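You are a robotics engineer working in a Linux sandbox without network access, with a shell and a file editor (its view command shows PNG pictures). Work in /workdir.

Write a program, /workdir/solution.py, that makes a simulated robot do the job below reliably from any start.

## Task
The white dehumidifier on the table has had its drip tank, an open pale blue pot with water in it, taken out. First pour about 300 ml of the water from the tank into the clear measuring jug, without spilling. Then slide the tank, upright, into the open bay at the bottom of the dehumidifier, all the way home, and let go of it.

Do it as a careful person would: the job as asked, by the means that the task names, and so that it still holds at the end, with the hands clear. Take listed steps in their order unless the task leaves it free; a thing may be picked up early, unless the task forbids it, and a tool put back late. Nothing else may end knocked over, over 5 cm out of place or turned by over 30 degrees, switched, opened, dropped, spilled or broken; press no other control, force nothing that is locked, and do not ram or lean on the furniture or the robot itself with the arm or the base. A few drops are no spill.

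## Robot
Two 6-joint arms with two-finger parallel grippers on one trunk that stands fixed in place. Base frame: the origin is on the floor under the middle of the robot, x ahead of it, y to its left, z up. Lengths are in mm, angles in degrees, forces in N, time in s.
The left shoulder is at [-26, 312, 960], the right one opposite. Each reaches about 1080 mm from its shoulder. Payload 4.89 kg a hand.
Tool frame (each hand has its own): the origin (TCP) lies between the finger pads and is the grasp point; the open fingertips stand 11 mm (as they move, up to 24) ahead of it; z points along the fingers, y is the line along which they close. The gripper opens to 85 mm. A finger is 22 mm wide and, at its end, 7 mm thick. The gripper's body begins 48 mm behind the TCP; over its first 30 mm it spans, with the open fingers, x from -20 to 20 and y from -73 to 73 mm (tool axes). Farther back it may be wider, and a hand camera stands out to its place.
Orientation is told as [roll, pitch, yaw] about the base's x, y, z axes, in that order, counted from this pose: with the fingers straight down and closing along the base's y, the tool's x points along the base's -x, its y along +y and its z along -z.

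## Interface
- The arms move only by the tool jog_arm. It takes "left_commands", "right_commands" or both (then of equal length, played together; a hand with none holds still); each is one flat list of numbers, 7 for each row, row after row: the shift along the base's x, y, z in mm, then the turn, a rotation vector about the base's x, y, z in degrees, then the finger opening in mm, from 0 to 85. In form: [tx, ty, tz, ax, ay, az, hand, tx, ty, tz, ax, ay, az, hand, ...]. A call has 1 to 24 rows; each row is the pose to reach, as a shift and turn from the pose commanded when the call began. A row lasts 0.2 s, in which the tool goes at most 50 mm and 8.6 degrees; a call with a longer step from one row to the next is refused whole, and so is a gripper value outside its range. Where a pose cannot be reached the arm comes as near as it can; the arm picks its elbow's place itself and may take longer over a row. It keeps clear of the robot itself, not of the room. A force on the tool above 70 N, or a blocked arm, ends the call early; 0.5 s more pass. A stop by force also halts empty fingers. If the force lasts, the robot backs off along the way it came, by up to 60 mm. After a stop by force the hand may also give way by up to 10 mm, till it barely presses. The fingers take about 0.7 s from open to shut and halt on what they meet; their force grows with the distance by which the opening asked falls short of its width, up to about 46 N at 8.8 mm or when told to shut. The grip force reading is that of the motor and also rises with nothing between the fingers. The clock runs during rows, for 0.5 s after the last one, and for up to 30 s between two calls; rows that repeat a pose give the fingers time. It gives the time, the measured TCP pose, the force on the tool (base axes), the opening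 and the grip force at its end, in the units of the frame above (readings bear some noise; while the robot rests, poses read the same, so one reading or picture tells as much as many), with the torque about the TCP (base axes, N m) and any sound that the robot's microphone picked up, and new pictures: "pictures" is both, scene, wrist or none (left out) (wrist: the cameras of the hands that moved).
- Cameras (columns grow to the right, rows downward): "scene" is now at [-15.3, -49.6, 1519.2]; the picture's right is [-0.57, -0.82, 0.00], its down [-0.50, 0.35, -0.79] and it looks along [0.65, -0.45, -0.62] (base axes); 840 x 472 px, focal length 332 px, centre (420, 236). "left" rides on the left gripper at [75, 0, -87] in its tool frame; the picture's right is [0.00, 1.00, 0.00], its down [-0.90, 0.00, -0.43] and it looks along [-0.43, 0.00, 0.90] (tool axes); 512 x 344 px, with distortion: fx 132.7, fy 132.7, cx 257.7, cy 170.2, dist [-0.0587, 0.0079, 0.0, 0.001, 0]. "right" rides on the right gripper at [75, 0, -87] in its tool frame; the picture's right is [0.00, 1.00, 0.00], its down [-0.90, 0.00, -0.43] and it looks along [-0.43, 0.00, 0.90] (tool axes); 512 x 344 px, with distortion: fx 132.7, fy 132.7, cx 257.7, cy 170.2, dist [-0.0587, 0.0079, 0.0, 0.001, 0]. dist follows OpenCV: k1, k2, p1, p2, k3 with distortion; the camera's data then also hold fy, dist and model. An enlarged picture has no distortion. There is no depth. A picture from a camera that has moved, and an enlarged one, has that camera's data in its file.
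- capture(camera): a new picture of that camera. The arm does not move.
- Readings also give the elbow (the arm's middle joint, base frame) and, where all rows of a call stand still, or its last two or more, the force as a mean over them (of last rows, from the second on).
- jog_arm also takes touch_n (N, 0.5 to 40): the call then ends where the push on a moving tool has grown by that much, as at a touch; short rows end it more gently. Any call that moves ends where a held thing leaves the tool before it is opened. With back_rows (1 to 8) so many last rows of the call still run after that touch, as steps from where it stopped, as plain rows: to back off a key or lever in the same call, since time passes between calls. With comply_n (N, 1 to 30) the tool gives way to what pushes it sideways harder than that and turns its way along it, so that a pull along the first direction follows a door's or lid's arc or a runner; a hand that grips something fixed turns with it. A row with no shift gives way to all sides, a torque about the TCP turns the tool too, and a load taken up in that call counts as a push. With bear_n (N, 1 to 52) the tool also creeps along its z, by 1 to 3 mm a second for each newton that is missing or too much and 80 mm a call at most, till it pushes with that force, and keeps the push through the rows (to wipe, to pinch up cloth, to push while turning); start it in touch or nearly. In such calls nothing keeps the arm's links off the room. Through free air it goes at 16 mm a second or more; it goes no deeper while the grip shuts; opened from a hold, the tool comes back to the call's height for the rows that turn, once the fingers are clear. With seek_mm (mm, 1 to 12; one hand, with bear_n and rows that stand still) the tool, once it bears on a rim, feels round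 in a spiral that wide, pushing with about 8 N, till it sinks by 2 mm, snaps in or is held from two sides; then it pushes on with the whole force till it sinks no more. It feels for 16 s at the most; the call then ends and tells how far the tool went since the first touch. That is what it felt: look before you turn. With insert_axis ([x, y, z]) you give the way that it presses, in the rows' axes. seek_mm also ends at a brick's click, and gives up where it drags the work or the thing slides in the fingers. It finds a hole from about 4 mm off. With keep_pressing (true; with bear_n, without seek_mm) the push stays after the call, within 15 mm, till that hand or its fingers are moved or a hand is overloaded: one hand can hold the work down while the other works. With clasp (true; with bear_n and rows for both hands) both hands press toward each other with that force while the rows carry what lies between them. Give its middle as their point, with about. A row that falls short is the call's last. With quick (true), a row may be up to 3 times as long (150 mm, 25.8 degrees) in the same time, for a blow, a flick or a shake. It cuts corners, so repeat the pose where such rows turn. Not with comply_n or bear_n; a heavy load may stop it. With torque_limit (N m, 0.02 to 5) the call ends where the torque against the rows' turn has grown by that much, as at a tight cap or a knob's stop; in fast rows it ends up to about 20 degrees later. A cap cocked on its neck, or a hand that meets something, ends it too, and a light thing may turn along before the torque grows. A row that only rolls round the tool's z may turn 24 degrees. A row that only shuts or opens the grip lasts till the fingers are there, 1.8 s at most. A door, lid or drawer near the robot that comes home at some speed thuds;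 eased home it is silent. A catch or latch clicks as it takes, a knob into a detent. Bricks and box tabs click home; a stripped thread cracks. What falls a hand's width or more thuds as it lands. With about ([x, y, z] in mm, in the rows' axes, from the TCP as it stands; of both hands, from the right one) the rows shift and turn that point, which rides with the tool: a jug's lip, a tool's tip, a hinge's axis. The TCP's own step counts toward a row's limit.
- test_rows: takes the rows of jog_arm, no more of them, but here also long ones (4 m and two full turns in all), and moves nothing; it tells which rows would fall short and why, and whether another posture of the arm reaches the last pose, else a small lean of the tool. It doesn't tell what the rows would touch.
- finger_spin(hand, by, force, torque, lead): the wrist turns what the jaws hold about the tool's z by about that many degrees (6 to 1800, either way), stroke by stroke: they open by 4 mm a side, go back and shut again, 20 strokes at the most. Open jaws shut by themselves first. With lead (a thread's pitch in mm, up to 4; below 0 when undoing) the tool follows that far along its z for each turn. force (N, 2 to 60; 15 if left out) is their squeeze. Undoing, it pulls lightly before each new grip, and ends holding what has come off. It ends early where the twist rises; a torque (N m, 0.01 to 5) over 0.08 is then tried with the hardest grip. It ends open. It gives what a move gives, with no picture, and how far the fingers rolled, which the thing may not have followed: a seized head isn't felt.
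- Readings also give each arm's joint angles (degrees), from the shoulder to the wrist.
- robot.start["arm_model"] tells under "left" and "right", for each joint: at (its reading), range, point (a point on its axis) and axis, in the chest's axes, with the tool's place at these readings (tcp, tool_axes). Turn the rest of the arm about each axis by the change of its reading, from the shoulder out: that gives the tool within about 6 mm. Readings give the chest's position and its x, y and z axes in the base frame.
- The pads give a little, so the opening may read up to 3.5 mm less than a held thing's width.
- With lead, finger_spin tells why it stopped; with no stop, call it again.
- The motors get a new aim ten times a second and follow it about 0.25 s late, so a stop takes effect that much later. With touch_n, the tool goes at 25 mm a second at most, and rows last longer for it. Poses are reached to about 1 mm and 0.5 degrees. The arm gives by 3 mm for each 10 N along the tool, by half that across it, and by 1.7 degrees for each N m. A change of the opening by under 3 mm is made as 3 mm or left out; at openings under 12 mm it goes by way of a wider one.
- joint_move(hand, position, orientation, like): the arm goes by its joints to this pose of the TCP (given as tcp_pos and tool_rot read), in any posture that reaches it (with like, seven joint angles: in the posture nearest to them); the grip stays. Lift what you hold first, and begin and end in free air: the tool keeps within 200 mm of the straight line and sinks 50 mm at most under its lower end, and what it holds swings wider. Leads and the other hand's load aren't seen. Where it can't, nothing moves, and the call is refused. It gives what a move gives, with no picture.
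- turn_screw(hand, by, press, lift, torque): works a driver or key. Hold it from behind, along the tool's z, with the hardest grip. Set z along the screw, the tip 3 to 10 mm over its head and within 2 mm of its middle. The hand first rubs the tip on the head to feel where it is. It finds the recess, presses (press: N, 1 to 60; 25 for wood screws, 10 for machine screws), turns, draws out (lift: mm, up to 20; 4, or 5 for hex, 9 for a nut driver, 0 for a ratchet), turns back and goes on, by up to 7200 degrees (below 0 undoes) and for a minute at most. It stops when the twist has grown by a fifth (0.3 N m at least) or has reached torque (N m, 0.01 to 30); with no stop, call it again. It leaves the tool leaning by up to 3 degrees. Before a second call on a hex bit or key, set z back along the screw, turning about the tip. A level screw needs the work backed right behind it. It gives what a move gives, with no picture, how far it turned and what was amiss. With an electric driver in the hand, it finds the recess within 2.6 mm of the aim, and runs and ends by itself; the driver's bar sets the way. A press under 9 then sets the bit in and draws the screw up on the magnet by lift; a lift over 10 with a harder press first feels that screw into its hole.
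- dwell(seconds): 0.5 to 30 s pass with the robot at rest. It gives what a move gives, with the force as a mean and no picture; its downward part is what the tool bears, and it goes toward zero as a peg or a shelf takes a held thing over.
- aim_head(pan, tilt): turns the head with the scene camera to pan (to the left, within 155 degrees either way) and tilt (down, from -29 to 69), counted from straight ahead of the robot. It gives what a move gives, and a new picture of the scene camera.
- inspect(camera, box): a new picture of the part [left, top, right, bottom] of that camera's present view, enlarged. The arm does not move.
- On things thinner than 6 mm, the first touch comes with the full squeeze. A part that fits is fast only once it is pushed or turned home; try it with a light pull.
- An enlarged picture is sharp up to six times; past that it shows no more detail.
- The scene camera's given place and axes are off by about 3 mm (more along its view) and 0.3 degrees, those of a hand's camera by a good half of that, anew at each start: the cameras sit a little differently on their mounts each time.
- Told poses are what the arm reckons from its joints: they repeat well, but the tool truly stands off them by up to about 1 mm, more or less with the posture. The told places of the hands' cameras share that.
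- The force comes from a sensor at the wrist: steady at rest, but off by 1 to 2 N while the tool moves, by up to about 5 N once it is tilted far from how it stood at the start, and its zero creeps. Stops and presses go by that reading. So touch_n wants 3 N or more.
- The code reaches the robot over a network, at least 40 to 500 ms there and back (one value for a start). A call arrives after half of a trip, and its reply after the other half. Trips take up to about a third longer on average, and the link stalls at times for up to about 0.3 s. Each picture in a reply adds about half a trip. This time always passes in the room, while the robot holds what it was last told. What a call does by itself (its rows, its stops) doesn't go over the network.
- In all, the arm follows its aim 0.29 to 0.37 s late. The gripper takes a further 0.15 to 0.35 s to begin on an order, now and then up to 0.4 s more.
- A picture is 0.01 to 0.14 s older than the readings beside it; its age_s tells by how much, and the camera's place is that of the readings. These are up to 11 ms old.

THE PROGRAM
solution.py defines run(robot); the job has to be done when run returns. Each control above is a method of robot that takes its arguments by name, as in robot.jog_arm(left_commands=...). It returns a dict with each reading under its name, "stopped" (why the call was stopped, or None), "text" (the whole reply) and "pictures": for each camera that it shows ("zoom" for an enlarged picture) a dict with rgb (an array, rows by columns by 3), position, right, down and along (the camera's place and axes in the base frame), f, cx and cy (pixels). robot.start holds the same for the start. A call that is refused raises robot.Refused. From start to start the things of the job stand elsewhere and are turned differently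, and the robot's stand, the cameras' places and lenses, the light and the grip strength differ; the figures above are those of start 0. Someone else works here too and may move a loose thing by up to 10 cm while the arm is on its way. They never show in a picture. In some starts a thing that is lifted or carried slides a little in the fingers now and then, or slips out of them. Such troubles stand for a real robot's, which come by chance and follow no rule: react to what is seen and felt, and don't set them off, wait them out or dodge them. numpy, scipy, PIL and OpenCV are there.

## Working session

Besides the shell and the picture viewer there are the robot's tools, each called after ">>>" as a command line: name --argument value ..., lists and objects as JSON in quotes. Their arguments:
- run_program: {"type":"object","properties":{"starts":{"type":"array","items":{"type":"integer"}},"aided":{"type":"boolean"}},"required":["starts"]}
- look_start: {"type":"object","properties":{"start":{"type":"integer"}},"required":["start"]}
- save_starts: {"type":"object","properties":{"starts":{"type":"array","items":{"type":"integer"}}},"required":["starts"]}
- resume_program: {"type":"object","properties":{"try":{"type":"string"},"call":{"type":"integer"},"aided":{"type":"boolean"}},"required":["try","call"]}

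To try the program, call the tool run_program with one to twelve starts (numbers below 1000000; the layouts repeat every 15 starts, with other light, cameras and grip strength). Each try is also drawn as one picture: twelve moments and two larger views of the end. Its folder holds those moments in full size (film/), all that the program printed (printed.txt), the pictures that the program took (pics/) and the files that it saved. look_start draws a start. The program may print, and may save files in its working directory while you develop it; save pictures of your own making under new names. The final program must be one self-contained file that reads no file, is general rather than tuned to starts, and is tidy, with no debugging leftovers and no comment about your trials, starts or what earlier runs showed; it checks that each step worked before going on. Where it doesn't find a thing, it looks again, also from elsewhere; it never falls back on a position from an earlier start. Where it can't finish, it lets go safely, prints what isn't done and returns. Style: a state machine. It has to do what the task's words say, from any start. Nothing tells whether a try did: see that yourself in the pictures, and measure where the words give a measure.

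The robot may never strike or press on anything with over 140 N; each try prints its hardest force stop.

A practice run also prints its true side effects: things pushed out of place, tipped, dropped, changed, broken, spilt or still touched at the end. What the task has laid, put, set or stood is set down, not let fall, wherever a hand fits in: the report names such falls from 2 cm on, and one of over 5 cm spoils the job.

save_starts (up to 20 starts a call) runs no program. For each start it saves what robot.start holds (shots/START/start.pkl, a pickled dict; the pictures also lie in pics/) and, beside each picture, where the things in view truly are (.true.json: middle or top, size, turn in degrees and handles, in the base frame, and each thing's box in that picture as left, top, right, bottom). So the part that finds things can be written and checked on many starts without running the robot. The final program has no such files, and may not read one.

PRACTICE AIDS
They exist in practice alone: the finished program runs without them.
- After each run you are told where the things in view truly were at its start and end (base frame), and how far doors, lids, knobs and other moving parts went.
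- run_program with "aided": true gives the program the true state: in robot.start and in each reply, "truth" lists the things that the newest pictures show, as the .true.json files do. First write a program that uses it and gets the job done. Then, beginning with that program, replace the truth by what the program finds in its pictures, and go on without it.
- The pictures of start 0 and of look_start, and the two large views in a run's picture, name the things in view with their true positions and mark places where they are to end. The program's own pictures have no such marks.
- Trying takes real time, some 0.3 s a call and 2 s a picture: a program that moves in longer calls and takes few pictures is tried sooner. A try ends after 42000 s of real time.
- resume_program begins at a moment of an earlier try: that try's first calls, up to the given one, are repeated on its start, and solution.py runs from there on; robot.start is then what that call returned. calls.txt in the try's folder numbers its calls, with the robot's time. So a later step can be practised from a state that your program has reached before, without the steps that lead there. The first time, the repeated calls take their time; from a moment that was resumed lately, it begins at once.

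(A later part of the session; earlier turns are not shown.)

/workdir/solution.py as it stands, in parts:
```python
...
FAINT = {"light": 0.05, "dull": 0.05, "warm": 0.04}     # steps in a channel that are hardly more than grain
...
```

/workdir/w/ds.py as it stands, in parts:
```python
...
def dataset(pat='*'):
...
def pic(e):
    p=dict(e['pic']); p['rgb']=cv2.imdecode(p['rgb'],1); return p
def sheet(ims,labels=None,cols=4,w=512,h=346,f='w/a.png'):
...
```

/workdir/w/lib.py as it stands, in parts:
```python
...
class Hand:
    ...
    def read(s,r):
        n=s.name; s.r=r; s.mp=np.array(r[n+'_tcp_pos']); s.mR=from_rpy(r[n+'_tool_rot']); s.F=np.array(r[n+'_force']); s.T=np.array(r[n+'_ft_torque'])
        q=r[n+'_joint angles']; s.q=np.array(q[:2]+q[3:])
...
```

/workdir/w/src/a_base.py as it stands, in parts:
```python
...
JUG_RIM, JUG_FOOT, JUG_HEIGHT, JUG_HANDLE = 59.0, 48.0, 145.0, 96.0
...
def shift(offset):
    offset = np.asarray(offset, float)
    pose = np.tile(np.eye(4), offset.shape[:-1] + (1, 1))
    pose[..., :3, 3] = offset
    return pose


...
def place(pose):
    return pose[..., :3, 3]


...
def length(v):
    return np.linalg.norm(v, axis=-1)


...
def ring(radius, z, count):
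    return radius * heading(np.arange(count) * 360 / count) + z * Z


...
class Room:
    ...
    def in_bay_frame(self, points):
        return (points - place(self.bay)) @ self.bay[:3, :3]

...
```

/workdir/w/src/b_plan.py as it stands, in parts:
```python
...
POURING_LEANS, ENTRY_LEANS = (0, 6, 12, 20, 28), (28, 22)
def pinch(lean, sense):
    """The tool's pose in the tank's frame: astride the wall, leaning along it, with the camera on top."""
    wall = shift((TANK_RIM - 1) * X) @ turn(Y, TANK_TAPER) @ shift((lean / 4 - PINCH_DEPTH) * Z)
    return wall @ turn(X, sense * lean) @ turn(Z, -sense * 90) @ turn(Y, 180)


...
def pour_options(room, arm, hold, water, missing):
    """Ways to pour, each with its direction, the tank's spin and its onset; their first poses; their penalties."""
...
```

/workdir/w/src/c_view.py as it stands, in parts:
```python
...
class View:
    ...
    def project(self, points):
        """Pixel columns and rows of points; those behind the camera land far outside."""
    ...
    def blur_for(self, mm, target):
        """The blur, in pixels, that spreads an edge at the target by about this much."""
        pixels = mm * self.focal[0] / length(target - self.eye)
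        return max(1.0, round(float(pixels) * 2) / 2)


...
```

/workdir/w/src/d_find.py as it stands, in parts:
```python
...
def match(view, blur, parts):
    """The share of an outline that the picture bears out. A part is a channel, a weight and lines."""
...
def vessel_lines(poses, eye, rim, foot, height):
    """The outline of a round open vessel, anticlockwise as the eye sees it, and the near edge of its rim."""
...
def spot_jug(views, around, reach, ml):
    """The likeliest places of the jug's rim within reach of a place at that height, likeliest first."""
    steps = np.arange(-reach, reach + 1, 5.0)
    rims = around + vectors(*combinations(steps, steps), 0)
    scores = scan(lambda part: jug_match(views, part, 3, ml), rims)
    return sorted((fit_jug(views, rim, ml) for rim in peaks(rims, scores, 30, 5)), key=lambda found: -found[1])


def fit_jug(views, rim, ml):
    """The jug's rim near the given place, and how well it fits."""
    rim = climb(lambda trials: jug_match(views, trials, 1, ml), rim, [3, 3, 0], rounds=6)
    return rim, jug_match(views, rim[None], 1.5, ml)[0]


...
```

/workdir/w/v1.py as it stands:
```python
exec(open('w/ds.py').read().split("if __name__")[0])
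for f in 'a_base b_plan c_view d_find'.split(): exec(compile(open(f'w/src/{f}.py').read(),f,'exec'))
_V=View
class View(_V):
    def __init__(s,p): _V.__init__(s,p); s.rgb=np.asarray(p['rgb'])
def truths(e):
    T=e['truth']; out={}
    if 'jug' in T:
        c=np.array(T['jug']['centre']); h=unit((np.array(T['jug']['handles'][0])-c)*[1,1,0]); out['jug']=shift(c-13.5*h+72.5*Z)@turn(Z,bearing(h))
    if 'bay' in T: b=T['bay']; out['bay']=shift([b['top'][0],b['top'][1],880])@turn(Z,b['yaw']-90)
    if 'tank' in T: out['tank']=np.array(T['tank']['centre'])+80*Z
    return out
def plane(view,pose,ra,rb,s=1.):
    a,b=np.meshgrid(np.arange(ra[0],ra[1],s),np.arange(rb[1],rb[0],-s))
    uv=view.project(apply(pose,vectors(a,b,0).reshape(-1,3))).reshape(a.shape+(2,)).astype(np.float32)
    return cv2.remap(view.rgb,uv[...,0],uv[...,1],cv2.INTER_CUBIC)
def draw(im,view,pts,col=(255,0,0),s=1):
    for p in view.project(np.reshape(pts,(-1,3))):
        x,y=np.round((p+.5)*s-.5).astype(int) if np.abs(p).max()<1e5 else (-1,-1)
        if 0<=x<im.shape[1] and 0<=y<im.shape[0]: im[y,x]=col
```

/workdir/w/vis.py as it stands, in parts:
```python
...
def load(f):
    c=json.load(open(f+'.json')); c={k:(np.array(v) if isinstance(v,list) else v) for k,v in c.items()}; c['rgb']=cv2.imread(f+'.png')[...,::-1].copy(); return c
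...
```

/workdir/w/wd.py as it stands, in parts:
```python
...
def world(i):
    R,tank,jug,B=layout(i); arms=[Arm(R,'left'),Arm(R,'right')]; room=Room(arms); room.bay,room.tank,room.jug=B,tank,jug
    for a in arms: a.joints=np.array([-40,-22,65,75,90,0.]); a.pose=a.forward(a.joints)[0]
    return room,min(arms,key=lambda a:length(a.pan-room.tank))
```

```bash
cd /workdir; cat w/wd.py; cat > w/t.py <<'EOF'
exec(open('w/wd.py').read())
import pickle
d=pickle.load(open('data/021_124.pkl','rb'))
for n in (119,132):
    e=[e for e in d if e['n']<=n][-1]
    W=world(4); print(type(W),len(W)); room=W[0]
    room.tank,room.jug,room.bay=e['room']
    for a in room.arms: a.joints,a.opening,a.pose=e['joints'][a.name]
    arm=[a for a in room.arms if a.name==e['arm']][0]
    print(room.tank,room.jug,room.in_bay_frame(room.jug),arm.name)
    for lean in POURING_LEANS:
        print(lean,[pour_options(room,arm,pinch(lean,s),417,300)[2].min() for s in (1,-1)])
EOF
python3 w/t.py
```

```text
import json,pickle,time,glob
for f in 'a_base b_plan'.split(): exec(compile(open(f'w/src/{f}.py').read(),f,'exec'))
np.set_printoptions(precision=1,suppress=True,linewidth=200)
def layout(i):
    class R: start=pickle.load(open(f'shots/{i}/start.pkl','rb'))
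    T={}
    for c in ('scene','left','right'):
        for t in json.load(open(f'shots/{i}/pics/000_{c}.true.json'))['things']: T[{'dehumidifier tank':'tank','measuring jug':'jug','dehumidifier bay':'bay'}.get(t['name'],t['name'])]=t
    if 'bay' in T: b=T['bay']; B=shift([b['top'][0],b['top'][1],880])@turn(Z,b['yaw']-90)
    else: Q=turn(Z,-45); B=shift(-Q[:3,:3]@np.array([865,-900,-880.]))@Q
    c=np.array(T['jug']['centre']); h=unit((np.array(T['jug']['handles'][0])-c)*[1,1,0])
    return R,np.array(T['tank']['centre'])+80*Z,c-13.5*h+72.5*Z,B
def world(i):
    R,tank,jug,B=layout(i); arms=[Arm(R,'left'),Arm(R,'right')]; room=Room(arms); room.bay,room.tank,room.jug=B,tank,jug
    for a in arms: a.joints=np.array([-40,-22,65,75,90,0.]); a.pose=a.forward(a.joints)[0]
    return room,min(arms,key=lambda a:length(a.pan-room.tank))
<class 'tuple'> 2
[ 798.9 -498.4 1041.3] [ 797.2 -533.9 1026.3] [277.1  91.9 145. ] right
0 [np.float64(inf), np.float64(inf)]
6 [np.float64(inf), np.float64(inf)]
12 [np.float64(inf), np.float64(inf)]
20 [np.float64(inf), np.float64(inf)]
28 [np.float64(inf), np.float64(inf)]
<class 'tuple'> 2
[ 799.4 -504.3 1041.2] [ 268.4 -635.5 1026.2] [ 721.7 -211.5  145. ] right
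0 [np.float64(0.0), np.float64(15.690860839267486)]
6 [np.float64(0.0), np.float64(14.0430655816333)]
12 [np.float64(0.0), np.float64(12.915790356516254)]
20 [np.float64(0.0), np.float64(14.72377402379027)]
28 [np.float64(0.0), np.float64(15.495582909309235)]
```

```bash
cd /workdir; grep -H "find_jug sj" runs/02[01]_*/log.txt | cut -c6-140; grep -ho " measure sj[^ ]*" runs/021_*/log.txt | cut -c12- | tr '\n' ' '
```

```text
020_start120/log.txt:c17 t28 find_jug sj.48/.27 sj.59/.22 err [-2.4 -0.5  0.7]
020_start121/log.txt:c17 t28 find_jug sj.51/.34 sj.63/.2 err [-0.5 -0.1 -1. ]
020_start122/log.txt:c17 t30 find_jug sj.59/.34 sj.6/.24 err [ 2.  -1.2  2.5]
020_start123/log.txt:c17 t27 find_jug sj.63/.32 sj.63/.22 err [1.1 0.6 0.1]
020_start124/log.txt:c17 t27 find_jug sj.48/.36 sj.55/.19 err [2.  1.6 1.3]
020_start125/log.txt:c17 t29 find_jug sj.6/.34 sj.64/.26 err [ 2.3 -0.9  3.3]
020_start126/log.txt:c17 t34 find_jug sj.51/.3 sj.64/.21 err [ 3.6 -0.1  1.6]
020_start127/log.txt:c17 t26 find_jug sj.55/.32 sj.58/.27 err [ 0.9  0.4 -0.6]
020_start127/log.txt:c152 t373 find_jug sj.47/.32 sj.47/.37 err [-0.   1.7 -1.4]
020_start128/log.txt:c17 t25 find_jug sj.56/.33 sj.57/.31 err [ 4.3 -1.4  2.2]
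020_start129/log.txt:c17 t31 find_jug sj.41/.37 sj.55/.23 err [ 2.  -1.  -0.2]
020_start131/log.txt:c17 t33 find_jug sj.38/.33 sj.63/.16 err [ 3.8 -1.1  2.3]
020_start133/log.txt:c17 t33 find_jug sj.36/.33 sj.63/.31 err [ 0.6 -4.1 -1.1]
021_start106/log.txt:c17 t29 find_jug sj.49/.35 sj.63/.19 err [ 2.4 -1.1  0.8]
021_start106/log.txt:c82 t196 find_jug sj.43/.31 sj.65/.26 err [-0.8 -1.8  0.7]
021_start107/log.txt:c17 t29 find_jug sj.56/.33 sj.6/.21 err [-0.6 -2.1  2.4]
021_start120/log.txt:c17 t28 find_jug sj.48/.27 sj.61/.3 err [-2.3 -0.6  0.6]
021_start120/log.txt:c66 t150 find_jug sj.63/.3 sj.58/.23 err [-0.8  3.3 -0.9]
021_start120/log.txt:c126 t290 find_jug sj.46/.35 sj.5/.29 err [-2.4 -1.2  0.4]
021_start121/log.txt:c17 t28 find_jug sj.51/.35 sj.66/.21 err [-0.3  0.3 -1.1]
021_start121/log.txt:c68 t144 find_jug sj.45/.32 sj.63/.27 err [1.1 1.2 0.1]
021_start121/log.txt:c93 t187 find_jug sj.52/.29 sj.63/.23 err [ 1.3 -0.5 -0. ]
021_start121/log.txt:c143 t303 find_jug sj.47/.3 sj.58/.2 err [ 1.4  1.6 -0.2]
021_start121/log.txt:c175 t362 find_jug sj.47/.28 sj.63/.21 err [-0.4  0.2 -1.1]
021_start121/log.txt:c234 t501 find_jug sj.54/.31 sj.56/.2 err [ 2.1 -0.6 -1.1]
021_start124/log.txt:c17 t27 find_jug sj.49/.36 sj.52/.19 err [2.5 1.4 1.8]
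021_start124/log.txt:c58 t117 find_jug sj.55/.31 sj.54/.23 err [-0.1  1.6  1.6]
021_start124/log.txt:c117 t255 find_jug sj.31/.3 sj.34/.3 err [531.3 103.9   1.8]
021_start124/log.txt:c130 t273 find_jug sj.43/.32 sj.58/.31 err [2.5 2.4 1.7]
021_start124/log.txt:c174 t363 find_jug sj.55/.36 sj.6/.32 err [-0.3 -0.7  1.7]
021_start126/log.txt:c17 t32 find_jug sj.51/.31 sj.65/.2 err [ 3.7 -0.3  1.7]
021_start126/log.txt:c45 t90 find_jug sj.47/.3 sj.61/.21 err [ 3.2 -0.3  1.9]
021_start126/log.txt:c104 t244 find_jug sj.47/.31 sj.6/.2 err [ 4.2 -3.   0.9]
021_start126/log.txt:c156 t377 find_jug sj.51/.31 sj.55/.22 err [3.5 0.6 1. ]
021_start127/log.txt:c17 t27 find_jug sj.55/.32 sj.61/.27 err [ 1.   1.1 -0.8]
021_start127/log.txt:c86 t192 find_jug sj.6/.31 sj.6/.27 err [ 0.4  0.9 -0.1]
021_start129/log.txt:c17 t31 find_jug sj.42/.36 sj.55/.21 err [ 2.2 -0.9 -0.3]
021_start131/log.txt:c17 t30 find_jug sj.39/.33 sj.64/.16 err [ 2.7 -1.1  2.1]
021_start132/log.txt:c17 t33 find_jug sj.37/.31 sj.56/.35 err [ 0.1  2.8 -0. ]
021_start133/log.txt:c17 t33 find_jug sj.36/.32 sj.64/.31 err [ 0.6 -4.8 -1. ]
021_start6/log.txt:c17 t28 find_jug sj.52/.32 sj.66/.2 err [ 0.9 -0.1  2.7]
021_start6/log.txt:c42 t69 find_jug sj.48/.29 sj.64/.17 err [1.1 1.3 3.3]
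021_start6/log.txt:c94 t189 find_jug sj.38/.31 sj.63/.28 err [ 1.1 -1.   2. ]
021_start6/log.txt:c141 t294 find_jug sj.46/.29 sj.61/.21 err [3.6 1.6 2. ]
.41/.19 .39/.18 .39/.18 .39/.18 .45/.18 .46/.2 .46/.18 .41/.2 .39/.23 .38/.23 .39/.21 .38/.21 .38/.17 .38/.17 .41/.17 .42/.21 .4/.18 .39/.17 .23/.17 .27/.19 .32/.18 .24/.17 .27/.22 .29/.21 .4/.21 .41/.21 .38/.22 .4/.2 .41/.21 .34/.19 .34/.19 .34/.33 .34/.32 .41/.21 .42/.21 .42/.23 .52/.21 .5/.22 .52/.21 .41/.19 .41/.19 .41/.19 .35/.24 .35/.24 .35/.25 .4/.2 .4/.21 
```

```bash
cd /workdir; cat > w/t.py <<'EOF'
exec(open('w/v1.py').read())
D=dataset('021*'); ims=[];L=[]
for k,d in D.items():
    e=[e for e in d if e['tag']=='measure' and e['cam']=='zoom']
    if not e: e=[e for e in d if e['tag']=='measure']
    e=e[0]
    v=View(pic(e)); ims.append(v.rgb); L.append(k)
sheet(ims,L,cols=4)
EOF
python3 w/t.py
```

```text
(no output)
```

View /workdir/w/a.png

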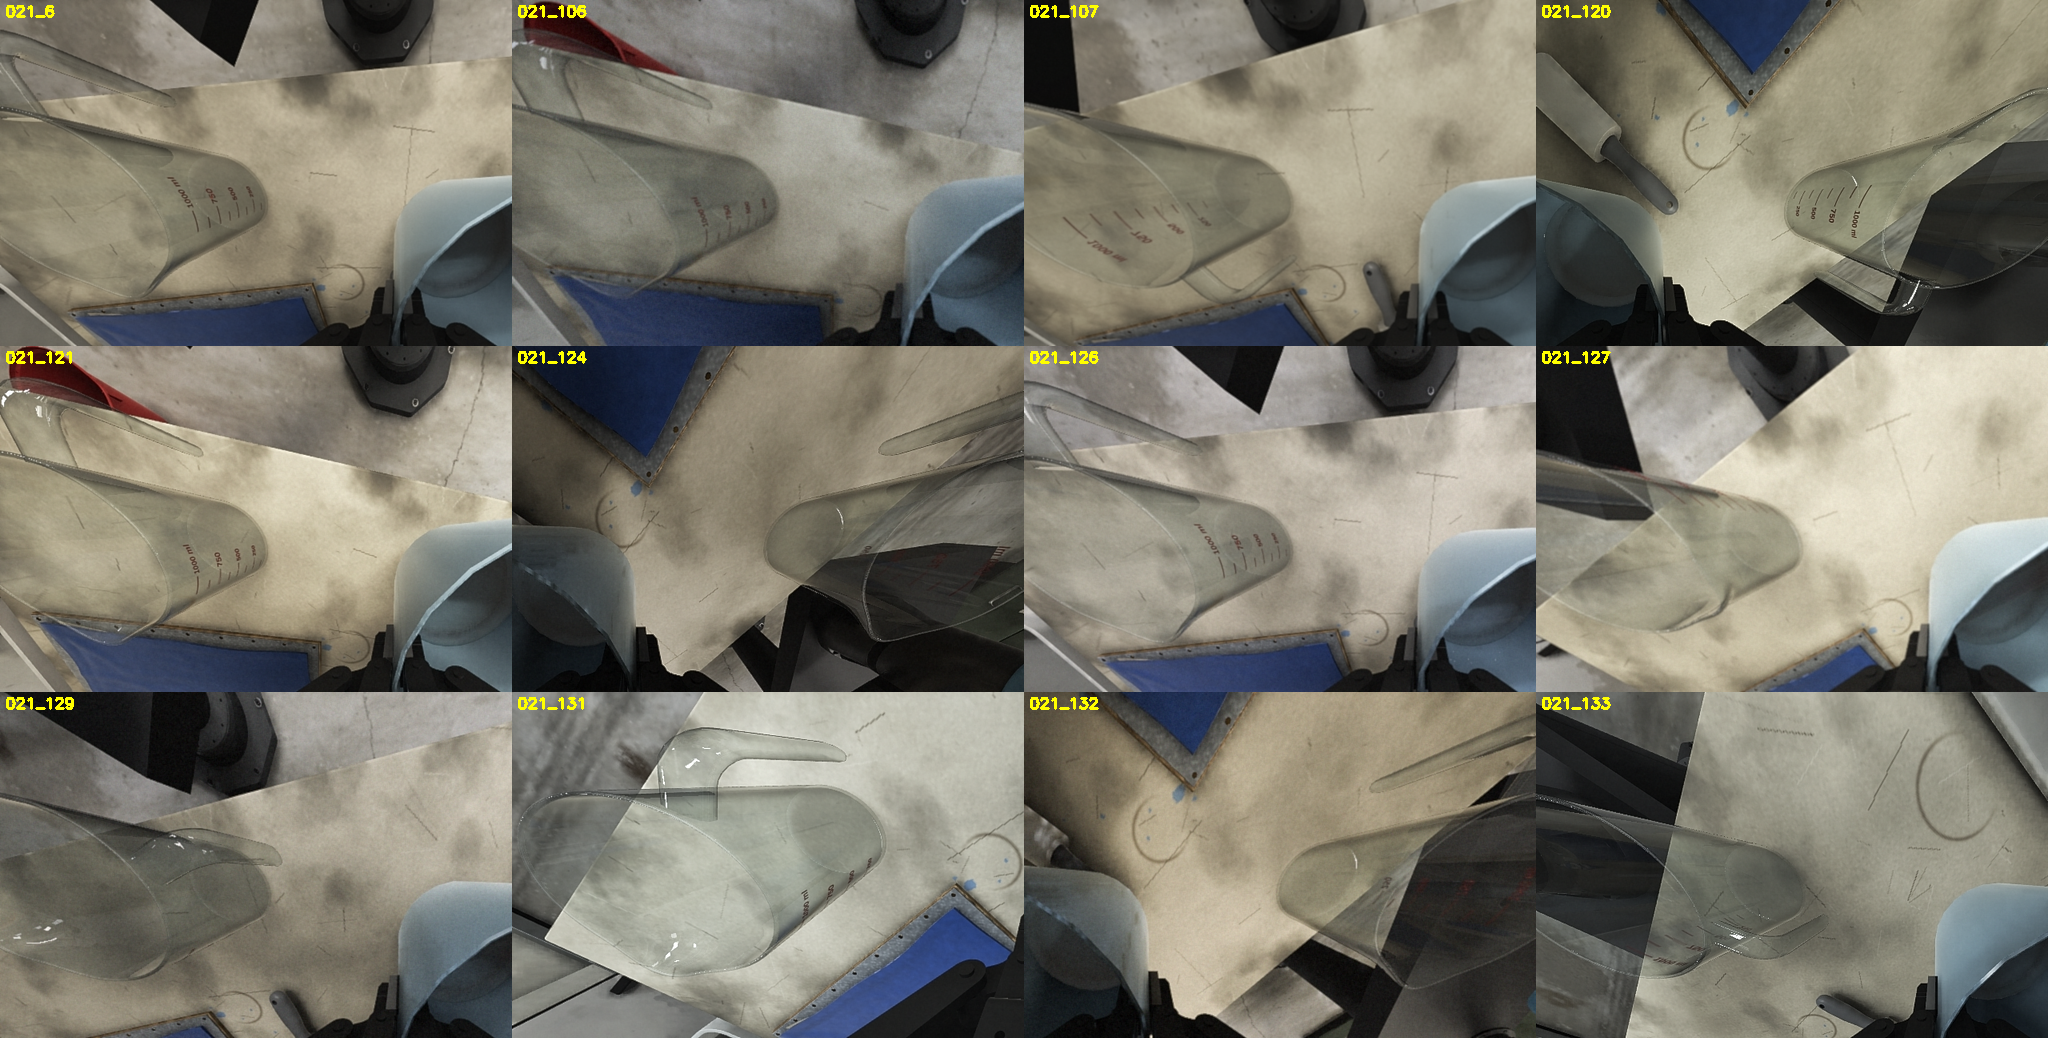

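```bash
cd /workdir; cat > w/h5.py <<'EOF'
exec(open('w/v1.py').read())
D=dataset(sys.argv[1])
for k,d in D.items():
    n=0
    for a,b in zip(d,d[1:]):
        if a['tag']=='measure' and a['cam']=='zoom' and b['tag']=='measure' and b['cam']!='zoom' and n<(1 if k[-3:] not in('124','127') else 3):
            n+=1; z,w=View(pic(a)),View(pic(b)); t=place(truths(a)['jug']); o=[]
            for vs in [z],[w],[z,w]:
                S=spot_jug(vs,a['room'][1],110,0)
                good=[(r,q) for r,q in S if length(r-t)<15]; bad=[q for r,q in S if length(r-t)>=15]
                o.append(f"{good[0][1] if good else 0:.2f}/{max(bad):.2f} e{length((good[0][0]-t)[:2]) if good else 0:.1f}")
            print(k,a['n'],*o,sep='   ')
EOF
python3 w/h5.py '021*'
```

```text
021_6   65   0.40/0.20 e3.6   0.42/0.23 e4.1   0.41/0.21 e3.7
021_106   40   0.41/0.19 e1.3   0.42/0.19 e1.4   0.41/0.19 e1.3
021_107   40   0.45/0.18 e2.1   0.48/0.18 e1.5   0.46/0.18 e2.0
021_120   40   0.41/0.20 e2.6   0.42/0.26 e3.3   0.40/0.25 e2.8
021_121   40   0.38/0.17 e4.3   0.40/0.20 e4.2   0.39/0.18 e4.3
021_124   40   0.00/0.23 e0.0   0.00/0.24 e0.0   0.24/0.19 e7.6
021_124   81   0.27/0.19 e6.7   0.27/0.22 e3.7   0.29/0.22 e3.2
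021_124   99   0.32/0.18 e2.8   0.00/0.26 e0.0   0.00/0.23 e0.0
021_126   68   0.40/0.21 e5.0   0.43/0.23 e4.2   0.41/0.22 e5.0
021_127   40   0.34/0.19 e6.5   0.36/0.22 e7.5   0.35/0.20 e6.8
021_127   58   0.34/0.19 e6.6   0.37/0.21 e7.1   0.35/0.20 e7.0
021_127   109   0.34/0.12 e3.2   0.33/0.14 e1.7   0.33/0.12 e2.6
021_129   40   0.41/0.21 e4.9   0.43/0.25 e5.1   0.42/0.22 e5.0
021_131   40   0.52/0.21 e2.8   0.57/0.21 e3.1   0.55/0.21 e2.8
021_132   40   0.41/0.19 e2.3   0.40/0.23 e1.5   0.40/0.21 e2.1
021_133   40   0.35/0.24 e5.4   0.34/0.27 e6.3   0.34/0.25 e5.5
```

```bash
cd /workdir; cat > w/t.py <<'EOF'
exec(open('w/v1.py').read())
ims=[];L=[]
for k,n in ('124',40),('124',99),('127',40),('133',40):
    a=[e for e in dataset('021_'+k)['021_'+k] if e['n']==n][0]
    v=View(pic(a)); t=place(truths(a)['jug']); im=cv2.resize(np.clip((v.channels['light']-3.6)*140,0,255).astype(np.uint8),None,fx=1,fy=1); im=np.dstack([im]*3)
    for r,c in (t,(0,255,0)),(a['room'][1],(255,0,0)):
        for l in vessel_lines(shift(r[None]),v.eye,JUG_RIM,JUG_FOOT,JUG_HEIGHT):
            for p in v.project(l[0]): cv2.circle(im,tuple(int(x) for x in np.clip(p,-99,9999)),2,c,-1)
    print(im.shape,v.focal,v.blur_for(3,t),v.blur_for(1.5,t),v.eye-t)
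    ims.append(im); L.append(k)
sheet(ims,L,cols=2,w=1000,h=670)
EOF
python3 w/t.py
```

```text
(346, 512, 3) [184.4 184.4] 2.0 1.0 [213.5 -59.6 140.6]
(346, 512, 3) [184.3 184.3] 2.0 1.0 [210.9 -59.7 140.4]
(346, 512, 3) [183.4 183.4] 2.0 1.0 [203.   88.5 138.5]
(346, 512, 3) [185. 185.] 2.0 1.0 [ 159.9 -158.6  138.5]
```

View /workdir/w/a.png

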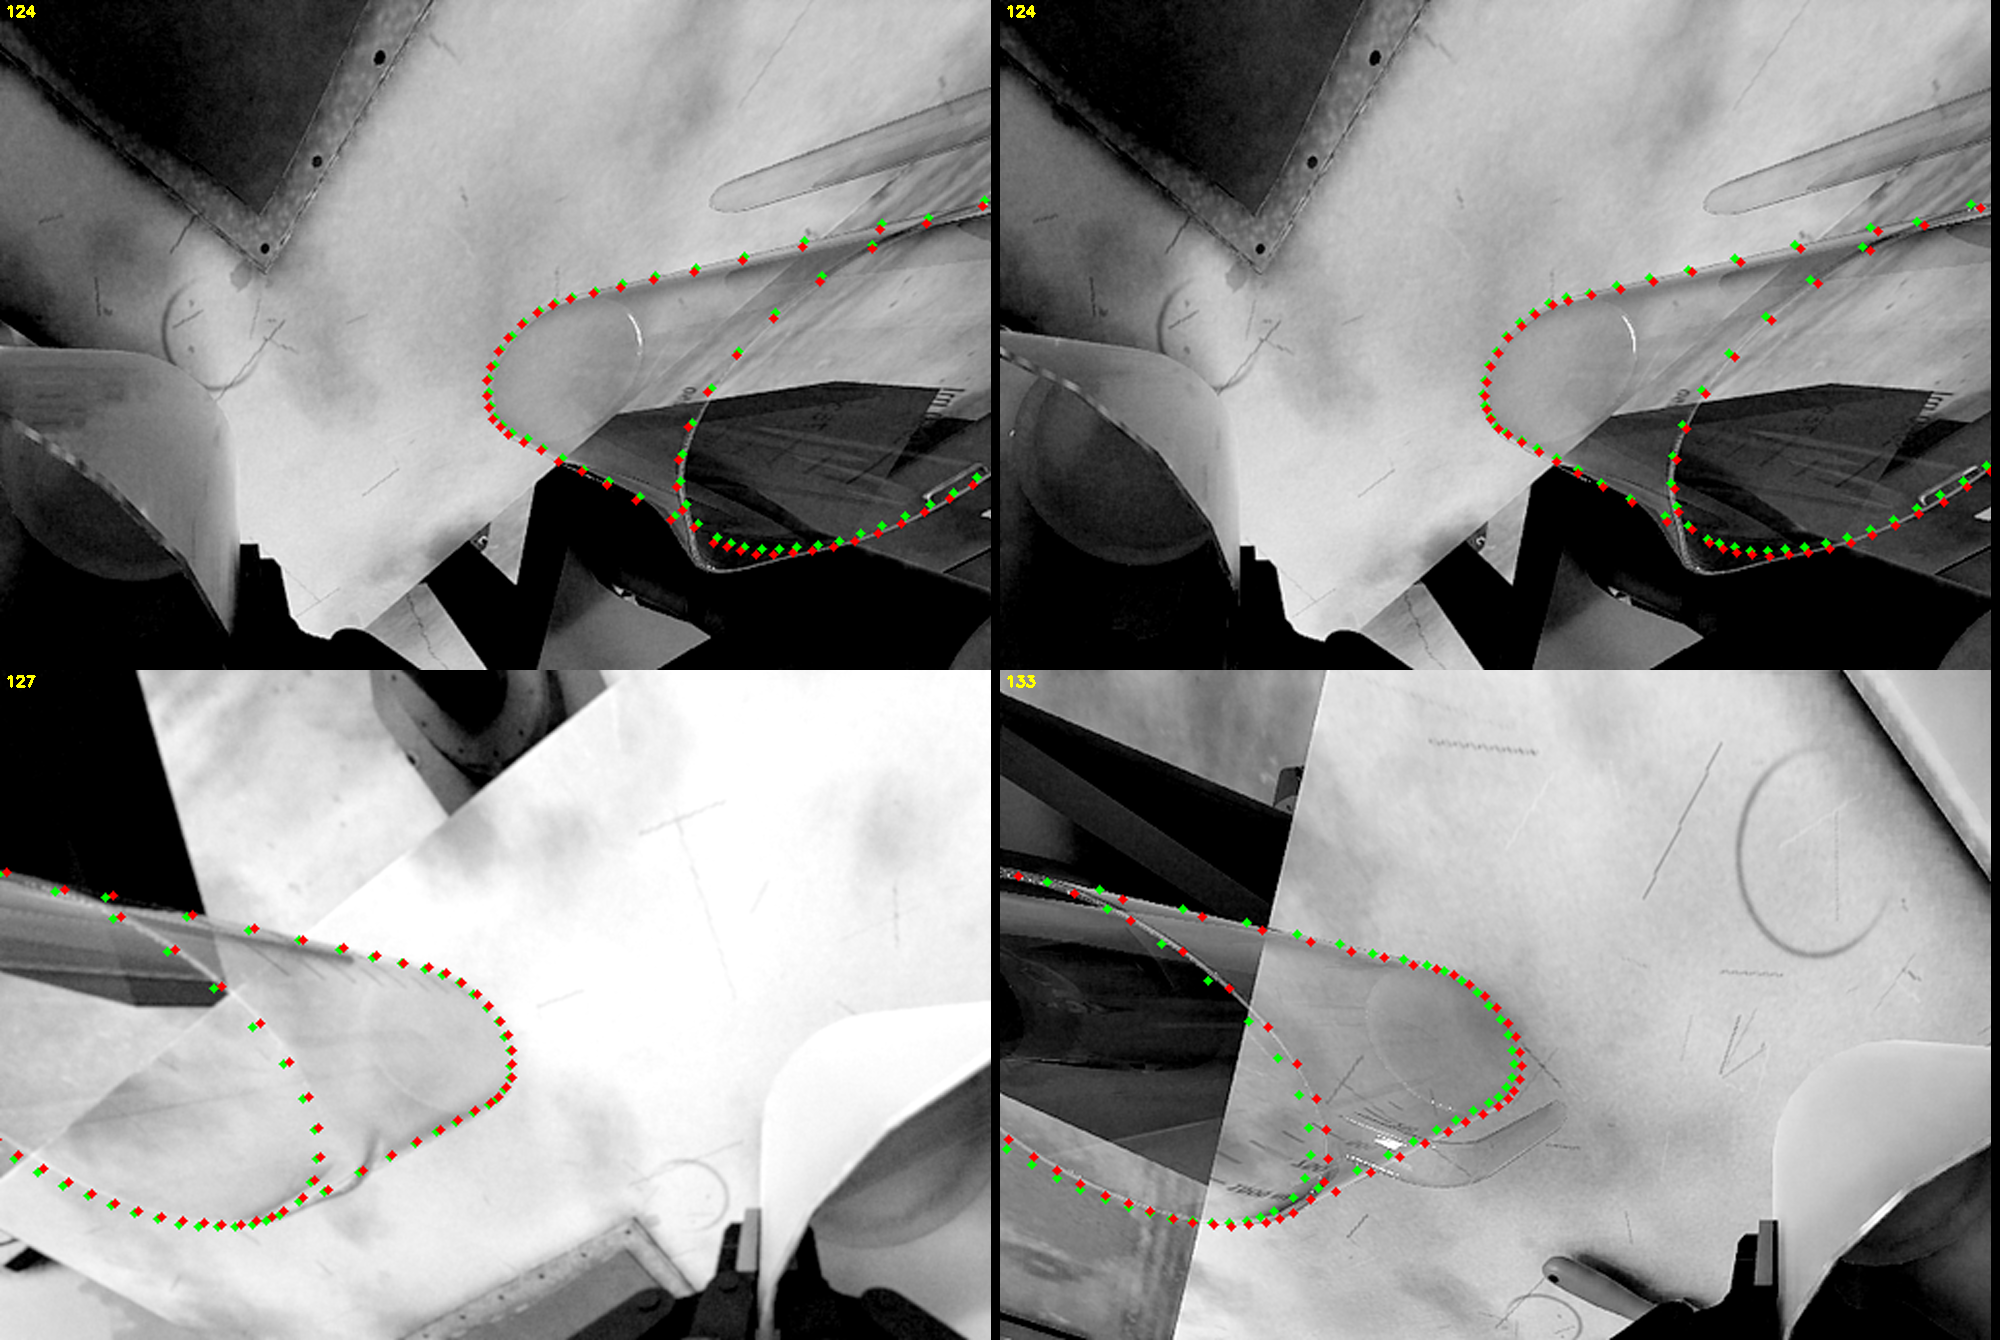

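```bash
cd /workdir; cat > w/h6.py <<'EOF'
exec(open('w/v1.py').read())
FAINT['clear']=0.05
def mk(e,dl):
    v=View(pic(e)); l=v.channels['light']; v.channels['clear']=np.abs(l-(np.percentile(l,75)-dl)); return v
def jug_match(views, rims, mm, ml):
    scores = []
    for view in views:
        outline, near = vessel_lines(shift(rims), view.eye, JUG_RIM, JUG_FOOT, JUG_HEIGHT)
        blur = view.blur_for(mm, np.median(rims, 0))
        scores.append(match(view, blur, [("clear", 1, outline), ("light", -0.5, near)]))
    return np.mean(scores, 0)
D=dataset('021*')
for k,d in D.items():
    es=[a for a in d if a['tag']=='measure' and a['cam']=='zoom'][:6 if k[-3:]=='124' else 1]
    for a in es:
        t=place(truths(a)['jug']); o=[]
        for dl in 9,1.3,1.1,.9,.7:
            vs=[mk(a,dl)]
            S=spot_jug(vs,a['room'][1],110,0); r,q=fit_jug(vs,a['room'][1],0)
            good=[(r,q) for r,q in S if length(r-t)<15]; bad=[q for r,q in S if length(r-t)>=15]
            o.append(f"{q:.2f} {good[0][1] if good else 0:.2f}/{max(bad):.2f} e{length((r-t)[:2]):.1f}")
        print(k,a['n'],*o,sep='  ')
EOF
python3 w/h6.py
```

```text
021_6  65  0.40 0.40/0.20 e3.6  0.40 0.40/0.20 e3.6  0.40 0.40/0.20 e3.6  0.40 0.40/0.20 e3.6  0.39 0.39/0.20 e3.6
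021_106  40  0.41 0.41/0.19 e1.3  0.41 0.41/0.19 e1.3  0.41 0.41/0.19 e1.3  0.41 0.41/0.19 e1.3  0.41 0.41/0.18 e1.2
021_107  40  0.45 0.45/0.18 e2.1  0.45 0.45/0.18 e2.3  0.46 0.46/0.18 e1.6  0.47 0.47/0.18 e1.5  0.47 0.47/0.18 e1.5
021_120  40  0.41 0.41/0.20 e2.6  0.44 0.44/0.23 e3.2  0.45 0.45/0.21 e3.3  0.42 0.42/0.21 e2.8  0.42 0.42/0.19 e5.9
021_121  40  0.40 0.38/0.17 e0.9  0.40 0.38/0.17 e0.9  0.40 0.39/0.17 e0.9  0.40 0.39/0.17 e1.0  0.41 0.41/0.15 e1.1
021_124  40  0.33 0.00/0.23 e3.2  0.35 0.35/0.18 e3.2  0.39 0.39/0.20 e3.2  0.39 0.39/0.22 e3.2  0.40 0.40/0.21 e3.7
021_124  81  0.33 0.27/0.19 e3.2  0.36 0.36/0.19 e3.2  0.34 0.38/0.19 e3.5  0.39 0.39/0.21 e4.8  0.42 0.42/0.22 e4.2
021_124  99  0.32 0.32/0.18 e2.9  0.37 0.37/0.19 e2.9  0.41 0.41/0.19 e2.7  0.40 0.40/0.20 e2.4  0.39 0.32/0.23 e1.1
021_124  153  0.34 0.00/0.24 e3.2  0.36 0.36/0.19 e3.3  0.39 0.39/0.19 e2.9  0.40 0.40/0.22 e3.2  0.40 0.40/0.24 e4.1
021_124  197  0.27 0.27/0.22 e4.9  0.31 0.31/0.18 e2.8  0.35 0.35/0.20 e3.7  0.37 0.37/0.22 e4.6  0.37 0.38/0.21 e3.8
021_124  215  0.29 0.29/0.21 e3.5  0.33 0.32/0.18 e2.6  0.37 0.37/0.20 e2.6  0.39 0.39/0.20 e3.3  0.40 0.40/0.20 e3.3
021_126  68  0.40 0.40/0.21 e5.0  0.40 0.40/0.21 e5.0  0.40 0.40/0.21 e5.0  0.40 0.40/0.21 e5.0  0.40 0.40/0.21 e5.0
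021_127  40  0.34 0.34/0.19 e6.5  0.41 0.41/0.20 e7.1  0.41 0.41/0.21 e7.0  0.41 0.41/0.21 e6.4  0.40 0.40/0.21 e6.4
021_129  40  0.41 0.41/0.21 e4.9  0.41 0.41/0.21 e4.9  0.41 0.41/0.20 e4.5  0.40 0.40/0.20 e4.3  0.36 0.36/0.20 e4.0
021_131  40  0.52 0.52/0.21 e2.8  0.52 0.52/0.21 e2.8  0.52 0.52/0.21 e2.8  0.52 0.52/0.21 e2.8  0.50 0.50/0.22 e2.8
021_132  40  0.41 0.41/0.19 e2.3  0.41 0.41/0.23 e2.3  0.41 0.41/0.20 e2.2  0.45 0.45/0.18 e2.2  0.44 0.44/0.19 e2.1
021_133  40  0.35 0.35/0.24 e5.4  0.36 0.36/0.26 e5.6  0.37 0.37/0.28 e5.6  0.37 0.37/0.27 e5.2  0.38 0.38/0.25 e4.5
```

```bash
cd /workdir; cat > w/h7.py <<'EOF'
exec(open('w/h6.py').read().split("D=dataset")[0])
D=dataset('021*')
for k,d in D.items():
    es=[a for a in d if a['tag']=='find_jug']; G=[]
    for i in range(len(es)-2):
        if es[i]['cam']!='zoom' and es[i+1]['cam']!='zoom' and (i==0 or es[i]['n']-es[i-1]['n']>5): G.append(es[i:i+3])
    for a,b,c in (G[2:3] if k[-3:]=='124' else G[:1]):
        t=place(truths(c)['jug']); o=[]
        for dl in 9,1.3,1.0:
            vs=[mk(a,dl),mk(b,dl)]
            S=spot_jug(vs,a['room'][0]-15*Z,700,0); r,q=fit_jug([mk(c,dl)],t,0)
            good=[(r,q) for r,q in S if length(r-t)<15]; bad=[q for r,q in S if length(r-t)>=15]
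            o.append(f"{good[0][1] if good else 0:.2f}/{max(bad):.2f} top {q:.2f}")
        print(k,a['n'],*o,sep='  ')
EOF
time python3 w/h7.py
```

```text
021_6  13  0.52/0.32 top 0.68  0.52/0.31 top 0.68  0.52/0.35 top 0.68
021_106  13  0.49/0.35 top 0.64  0.49/0.35 top 0.64  0.49/0.33 top 0.64
021_107  13  0.56/0.33 top 0.55  0.56/0.33 top 0.55  0.56/0.33 top 0.55
021_120  13  0.48/0.27 top 0.59  0.48/0.31 top 0.59  0.48/0.28 top 0.59
021_121  13  0.51/0.35 top 0.66  0.51/0.35 top 0.66  0.51/0.35 top 0.66
021_124  113  0.00/0.31 top 0.00  0.00/0.31 top 0.00  0.00/0.36 top 0.00
021_126  13  0.51/0.31 top 0.66  0.51/0.37 top 0.66  0.51/0.34 top 0.66
021_127  13  0.55/0.32 top 0.59  0.55/0.30 top 0.56  0.55/0.30 top 0.56
021_129  13  0.42/0.36 top 0.55  0.42/0.34 top 0.55  0.42/0.31 top 0.55
021_131  13  0.39/0.33 top 0.66  0.39/0.34 top 0.66  0.39/0.32 top 0.66
021_132  13  0.37/0.31 top 0.54  0.37/0.34 top 0.54  0.38/0.30 top 0.54
021_133  13  0.36/0.32 top 0.65  0.36/0.30 top 0.65  0.36/0.34 top 0.65
real	1m17.370s
user	1m9.474s
sys	0m9.948s
```

```bash
cd /workdir; cat > w/t.py <<'EOF'
exec(open('w/v1.py').read())
ims=[];L=[]
for k,ns in ('124',(113,115)),('133',(13,15)),('132',(13,15)),('131',(13,15)):
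  for a in [e for e in dataset('021_'+k)['021_'+k] if e['n'] in ns]:
    v=View(pic(a)); t=place(truths(a)['jug']); im=v.rgb.copy()
    draw(im,v,t+ring(75,0,30))
    ims.append(im); L.append(k+' %.2f'%fit_jug([v],t,0)[1]+str(v.eye-t))
sheet(ims,L,cols=4)
EOF
python3 w/t.py
```

```text
(no output)
```

View /workdir/w/a.png

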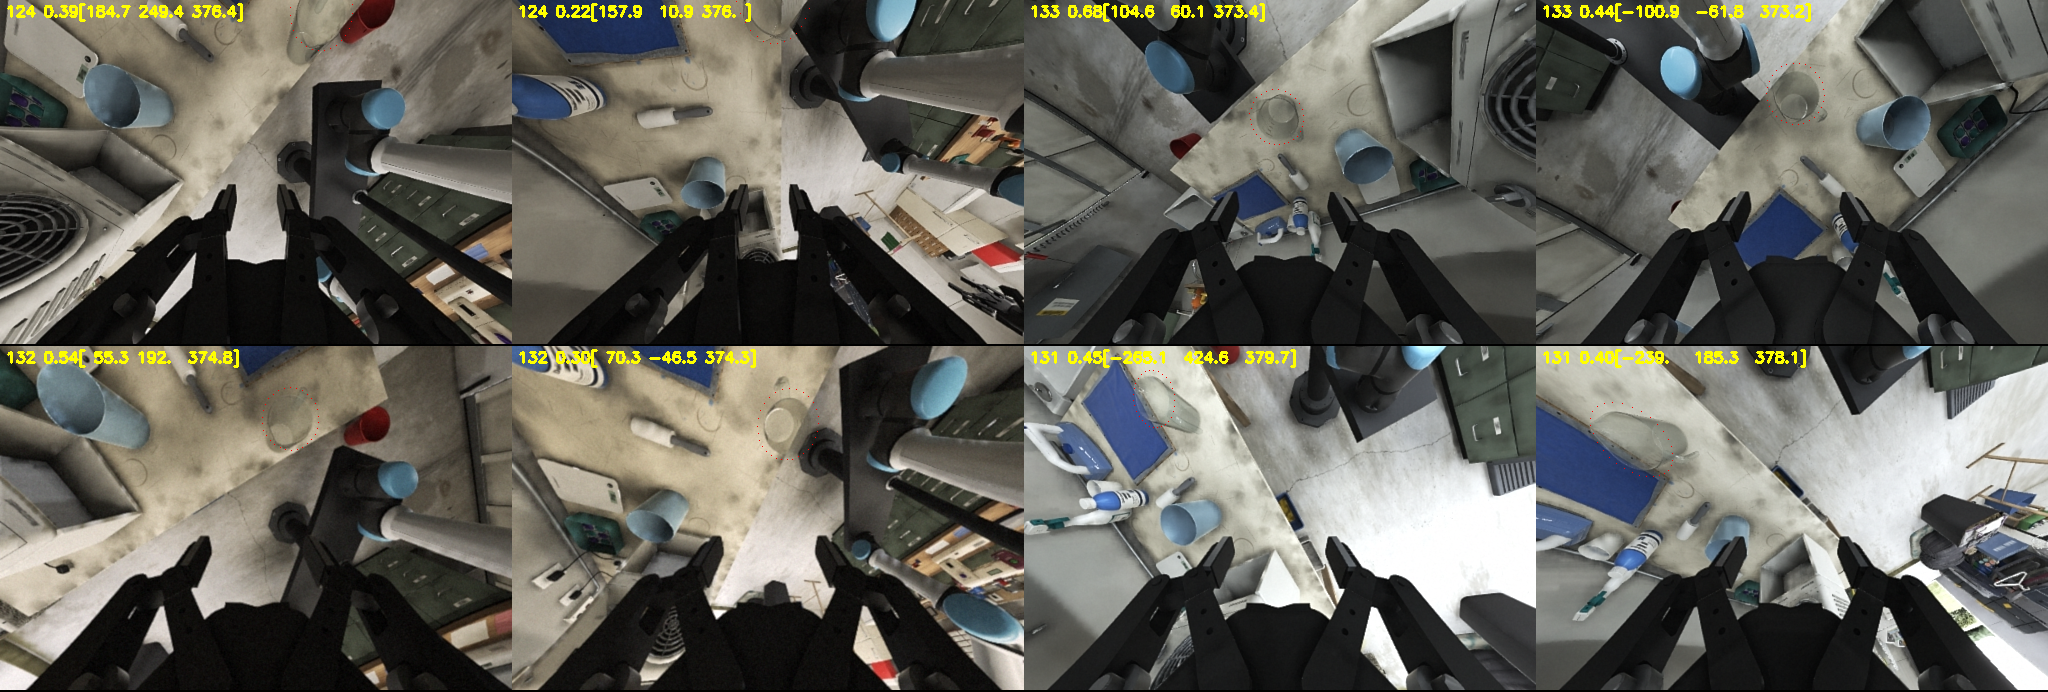

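```bash
cd /workdir; cat > w/t.py <<'EOF'
exec(open('w/wd.py').read())
for i in range(15):
    room,arm=world(i); m=np.append((room.tank+arm.pan)[:2]/2,880); f=room.in_bay_frame
    print(i,arm.name,'tank',f(room.tank)[:2],'jug',f(room.jug)[:2],'pan',f(arm.pan)[:2],'jug-mid',(f(room.jug)-f(m))[:2])
EOF
python3 w/t.py
```

```text
0 right tank [198.7  65.8] jug [ 652.4 -169.5] pan [ 919.9 -509.8] jug-mid [93.1 52.6]
1 right tank [ 338.  -101.8] jug [ 778.8 -152. ] pan [ 869.7 -560. ] jug-mid [174.9 178.9]
2 right tank [287.1  38.2] jug [ 627.6 -146.8] pan [ 919.9 -509.8] jug-mid [24.1 89.1]
3 right tank [352.8  95.5] jug [ 454.7 -206.3] pan [ 819.5 -610.2] jug-mid [-131.5   51. ]
4 right tank [251.7  69.3] jug [ 728.3 -210.9] pan [ 719.8 -510.5] jug-mid [242.5   9.7]
5 right tank [225.6 -64.3] jug [ 609.5 -155.7] pan [ 919.9 -509.8] jug-mid [ 36.8 131.4]
6 right tank [240.4 -91.9] jug [ 728.4 -154.1] pan [ 719.8 -510.5] jug-mid [248.3 147.1]
7 right tank [262.3 105.4] jug [ 685.9 -182.2] pan [ 919.9 -509.8] jug-mid [94.8 20. ]
8 right tank [260.9 -54.4] jug [ 573.8 -201.7] pan [ 869.7 -510.5] jug-mid [ 8.5 80.8]
9 left tank [285.2  73. ] jug [ 495.  -231.5] pan [ 610.4 -560.6] jug-mid [47.2 12.3]
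10 right tank [293.4  71.4] jug [ 737.  -139.6] pan [ 820.2 -510.5] jug-mid [180.2  80. ]
11 left tank [355.  34.] jug [ 707.6 -124.1] pan [ 445. -790.] jug-mid [307.6 253.9]
12 right tank [234.1  96.9] jug [ 676.1 -201.3] pan [ 919.9 -509.8] jug-mid [99.1  5.1]
13 right tank [232. 113.] jug [ 393.2 -159.1] pan [ 555. -430.] jug-mid [-0.3 -0.6]
14 right tank [205.1  56.6] jug [ 539.5 -212.1] pan [ 719.8 -510.5] jug-mid [77.1 14.9]
```

```bash
cd /workdir; for s in 126 127 129 131 107; do echo == $s; grep -h " enter_bay " runs/021_start$s/log.txt | tail -12 | sed 's/ enter_bay//; s/real=[0-9.]*//' | cut -c1-150; done
```

```text
== 126
263 jog_arm t=639.2  None [0.5, 0.8, -4.3]
264 jog_arm t=643.8  None [0.1, -0.3, -7.5]
265 capture t=None  None None
266 jog_arm t=645.7  None [-0.1, -0.7, -6.7]
267 jog_arm t=651.7  None [-3.5, -3.4, -3.6]
268 jog_arm t=653.2  stopped in row 3 (right hand): the force on the to [-1.6, -2.2, -5.2]
269 jog_arm t=654.6  stopped in row 3 (right hand): the force on the to [-2.3, -2.3, -4.7]
270 jog_arm t=656.2  stopped in row 4 (right hand): the force on the to [-1.0, 0.1, -4.3]
271 jog_arm t=657.7  stopped in row 3 (right hand): the force on the to [-1.5, -2.6, -4.3]
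272 jog_arm t=659.5  None [-2.9, -12.9, -14.7]
273 jog_arm t=661.0  stopped in row 3 (right hand): the force on the to [-0.2, -3.1, -4.5]
c273 t661 fh8.32 at [ 61.5  13.4 190. ] err [  2.9 -11.6  -1.1]
== 127
172 jog_arm t=374.4  None [0.7, 1.0, -4.6]
173 jog_arm t=378.6  None [0.8, 0.9, -6.1]
174 jog_arm t=382.8  None [-0.3, 0.4, -6.9]
175 jog_arm t=387.1  None [-1.6, 0.1, -6.4]
176 capture t=None  None None
177 jog_arm t=389.1  None [-1.0, 0.0, -6.2]
178 jog_arm t=394.8  None [-1.2, -0.4, -5.9]
179 jog_arm t=396.1  stopped in row 4 (right hand): the force on the to [-1.1, 0.1, -4.2]
180 jog_arm t=397.6  None [-4.0, -4.9, -8.2]
181 jog_arm t=398.8  stopped in row 3 (right hand): the force on the to [-2.0, -0.7, 0.5]
c181 t399 fh4.89 at [ 69.3  -5.7 190. ] err [-5.7  7.2 -1.3]
== 129
101 jog_arm t=263.0  None [0.1, 1.2, -5.9]
102 jog_arm t=268.6  None [-0.3, -0.2, -5.9]
103 jog_arm t=274.3  None [-1.3, 1.1, -6.4]
104 capture t=None  None None
105 jog_arm t=275.9  None [-0.7, 0.8, -5.8]
106 jog_arm t=281.8  None [-0.6, 0.5, -6.7]
107 jog_arm t=283.7  stopped in row 6 (left hand): the force on the too [-1.2, 0.4, -3.9]
108 jog_arm t=285.4  None [-1.1, 0.7, 0.2]
109 jog_arm t=291.5  None [-1.5, 2.0, 0.0]
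c109 t292 fh.39 at [ 72.1  -2.8 190. ] err [-3.8  2.  -0.5]
== 131
101 jog_arm t=259.1  None [1.1, -0.5, -6.0]
102 jog_arm t=264.8  None [2.6, -0.9, -5.6]
103 jog_arm t=270.8  None [-0.3, 0.1, -4.7]
104 capture t=None  None None
105 jog_arm t=272.5  None [-0.5, -0.1, -4.7]
106 jog_arm t=278.4  None [-0.1, 0.6, -4.3]
107 jog_arm t=280.5  stopped in row 7 (left hand): the force on the too [-1.1, 0.4, -1.1]
108 jog_arm t=282.2  None [-0.3, 0.2, 0.4]
109 jog_arm t=288.4  None [-0.7, 1.2, 0.2]
c109 t288 fh-2.75 at [ 74.   1. 190.] err [1.1 0.1 1.4]
== 107
104 capture t=None  None None
105 jog_arm t=247.8  None [-0.8, 0.1, -8.5]
106 jog_arm t=253.8  stopped in row 13 (right hand): the force on the t [-0.4, 0.4, -7.9]
c106 t254 fh5.18 at [ 71.4   7.8 195. ] err [217.4  28.4 -32.8]
131 jog_arm t=308.9  None [-1.3, 0.0, -7.7]
132 capture t=None  None None
133 jog_arm t=310.5  None [-0.6, -0.1, -7.6]
134 jog_arm t=316.4  None [-0.9, 0.1, -8.2]
135 jog_arm t=317.8  stopped in row 4 (right hand): the force on the to [-0.9, 0.3, -6.2]
136 jog_arm t=319.4  None [-0.4, -0.1, -2.1]
137 jog_arm t=325.4  None [-1.0, 0.0, -2.0]
c137 t325 fh4.34 at [ 60.1   9.2 190. ] err [  6.  -10.8   2.4]
```

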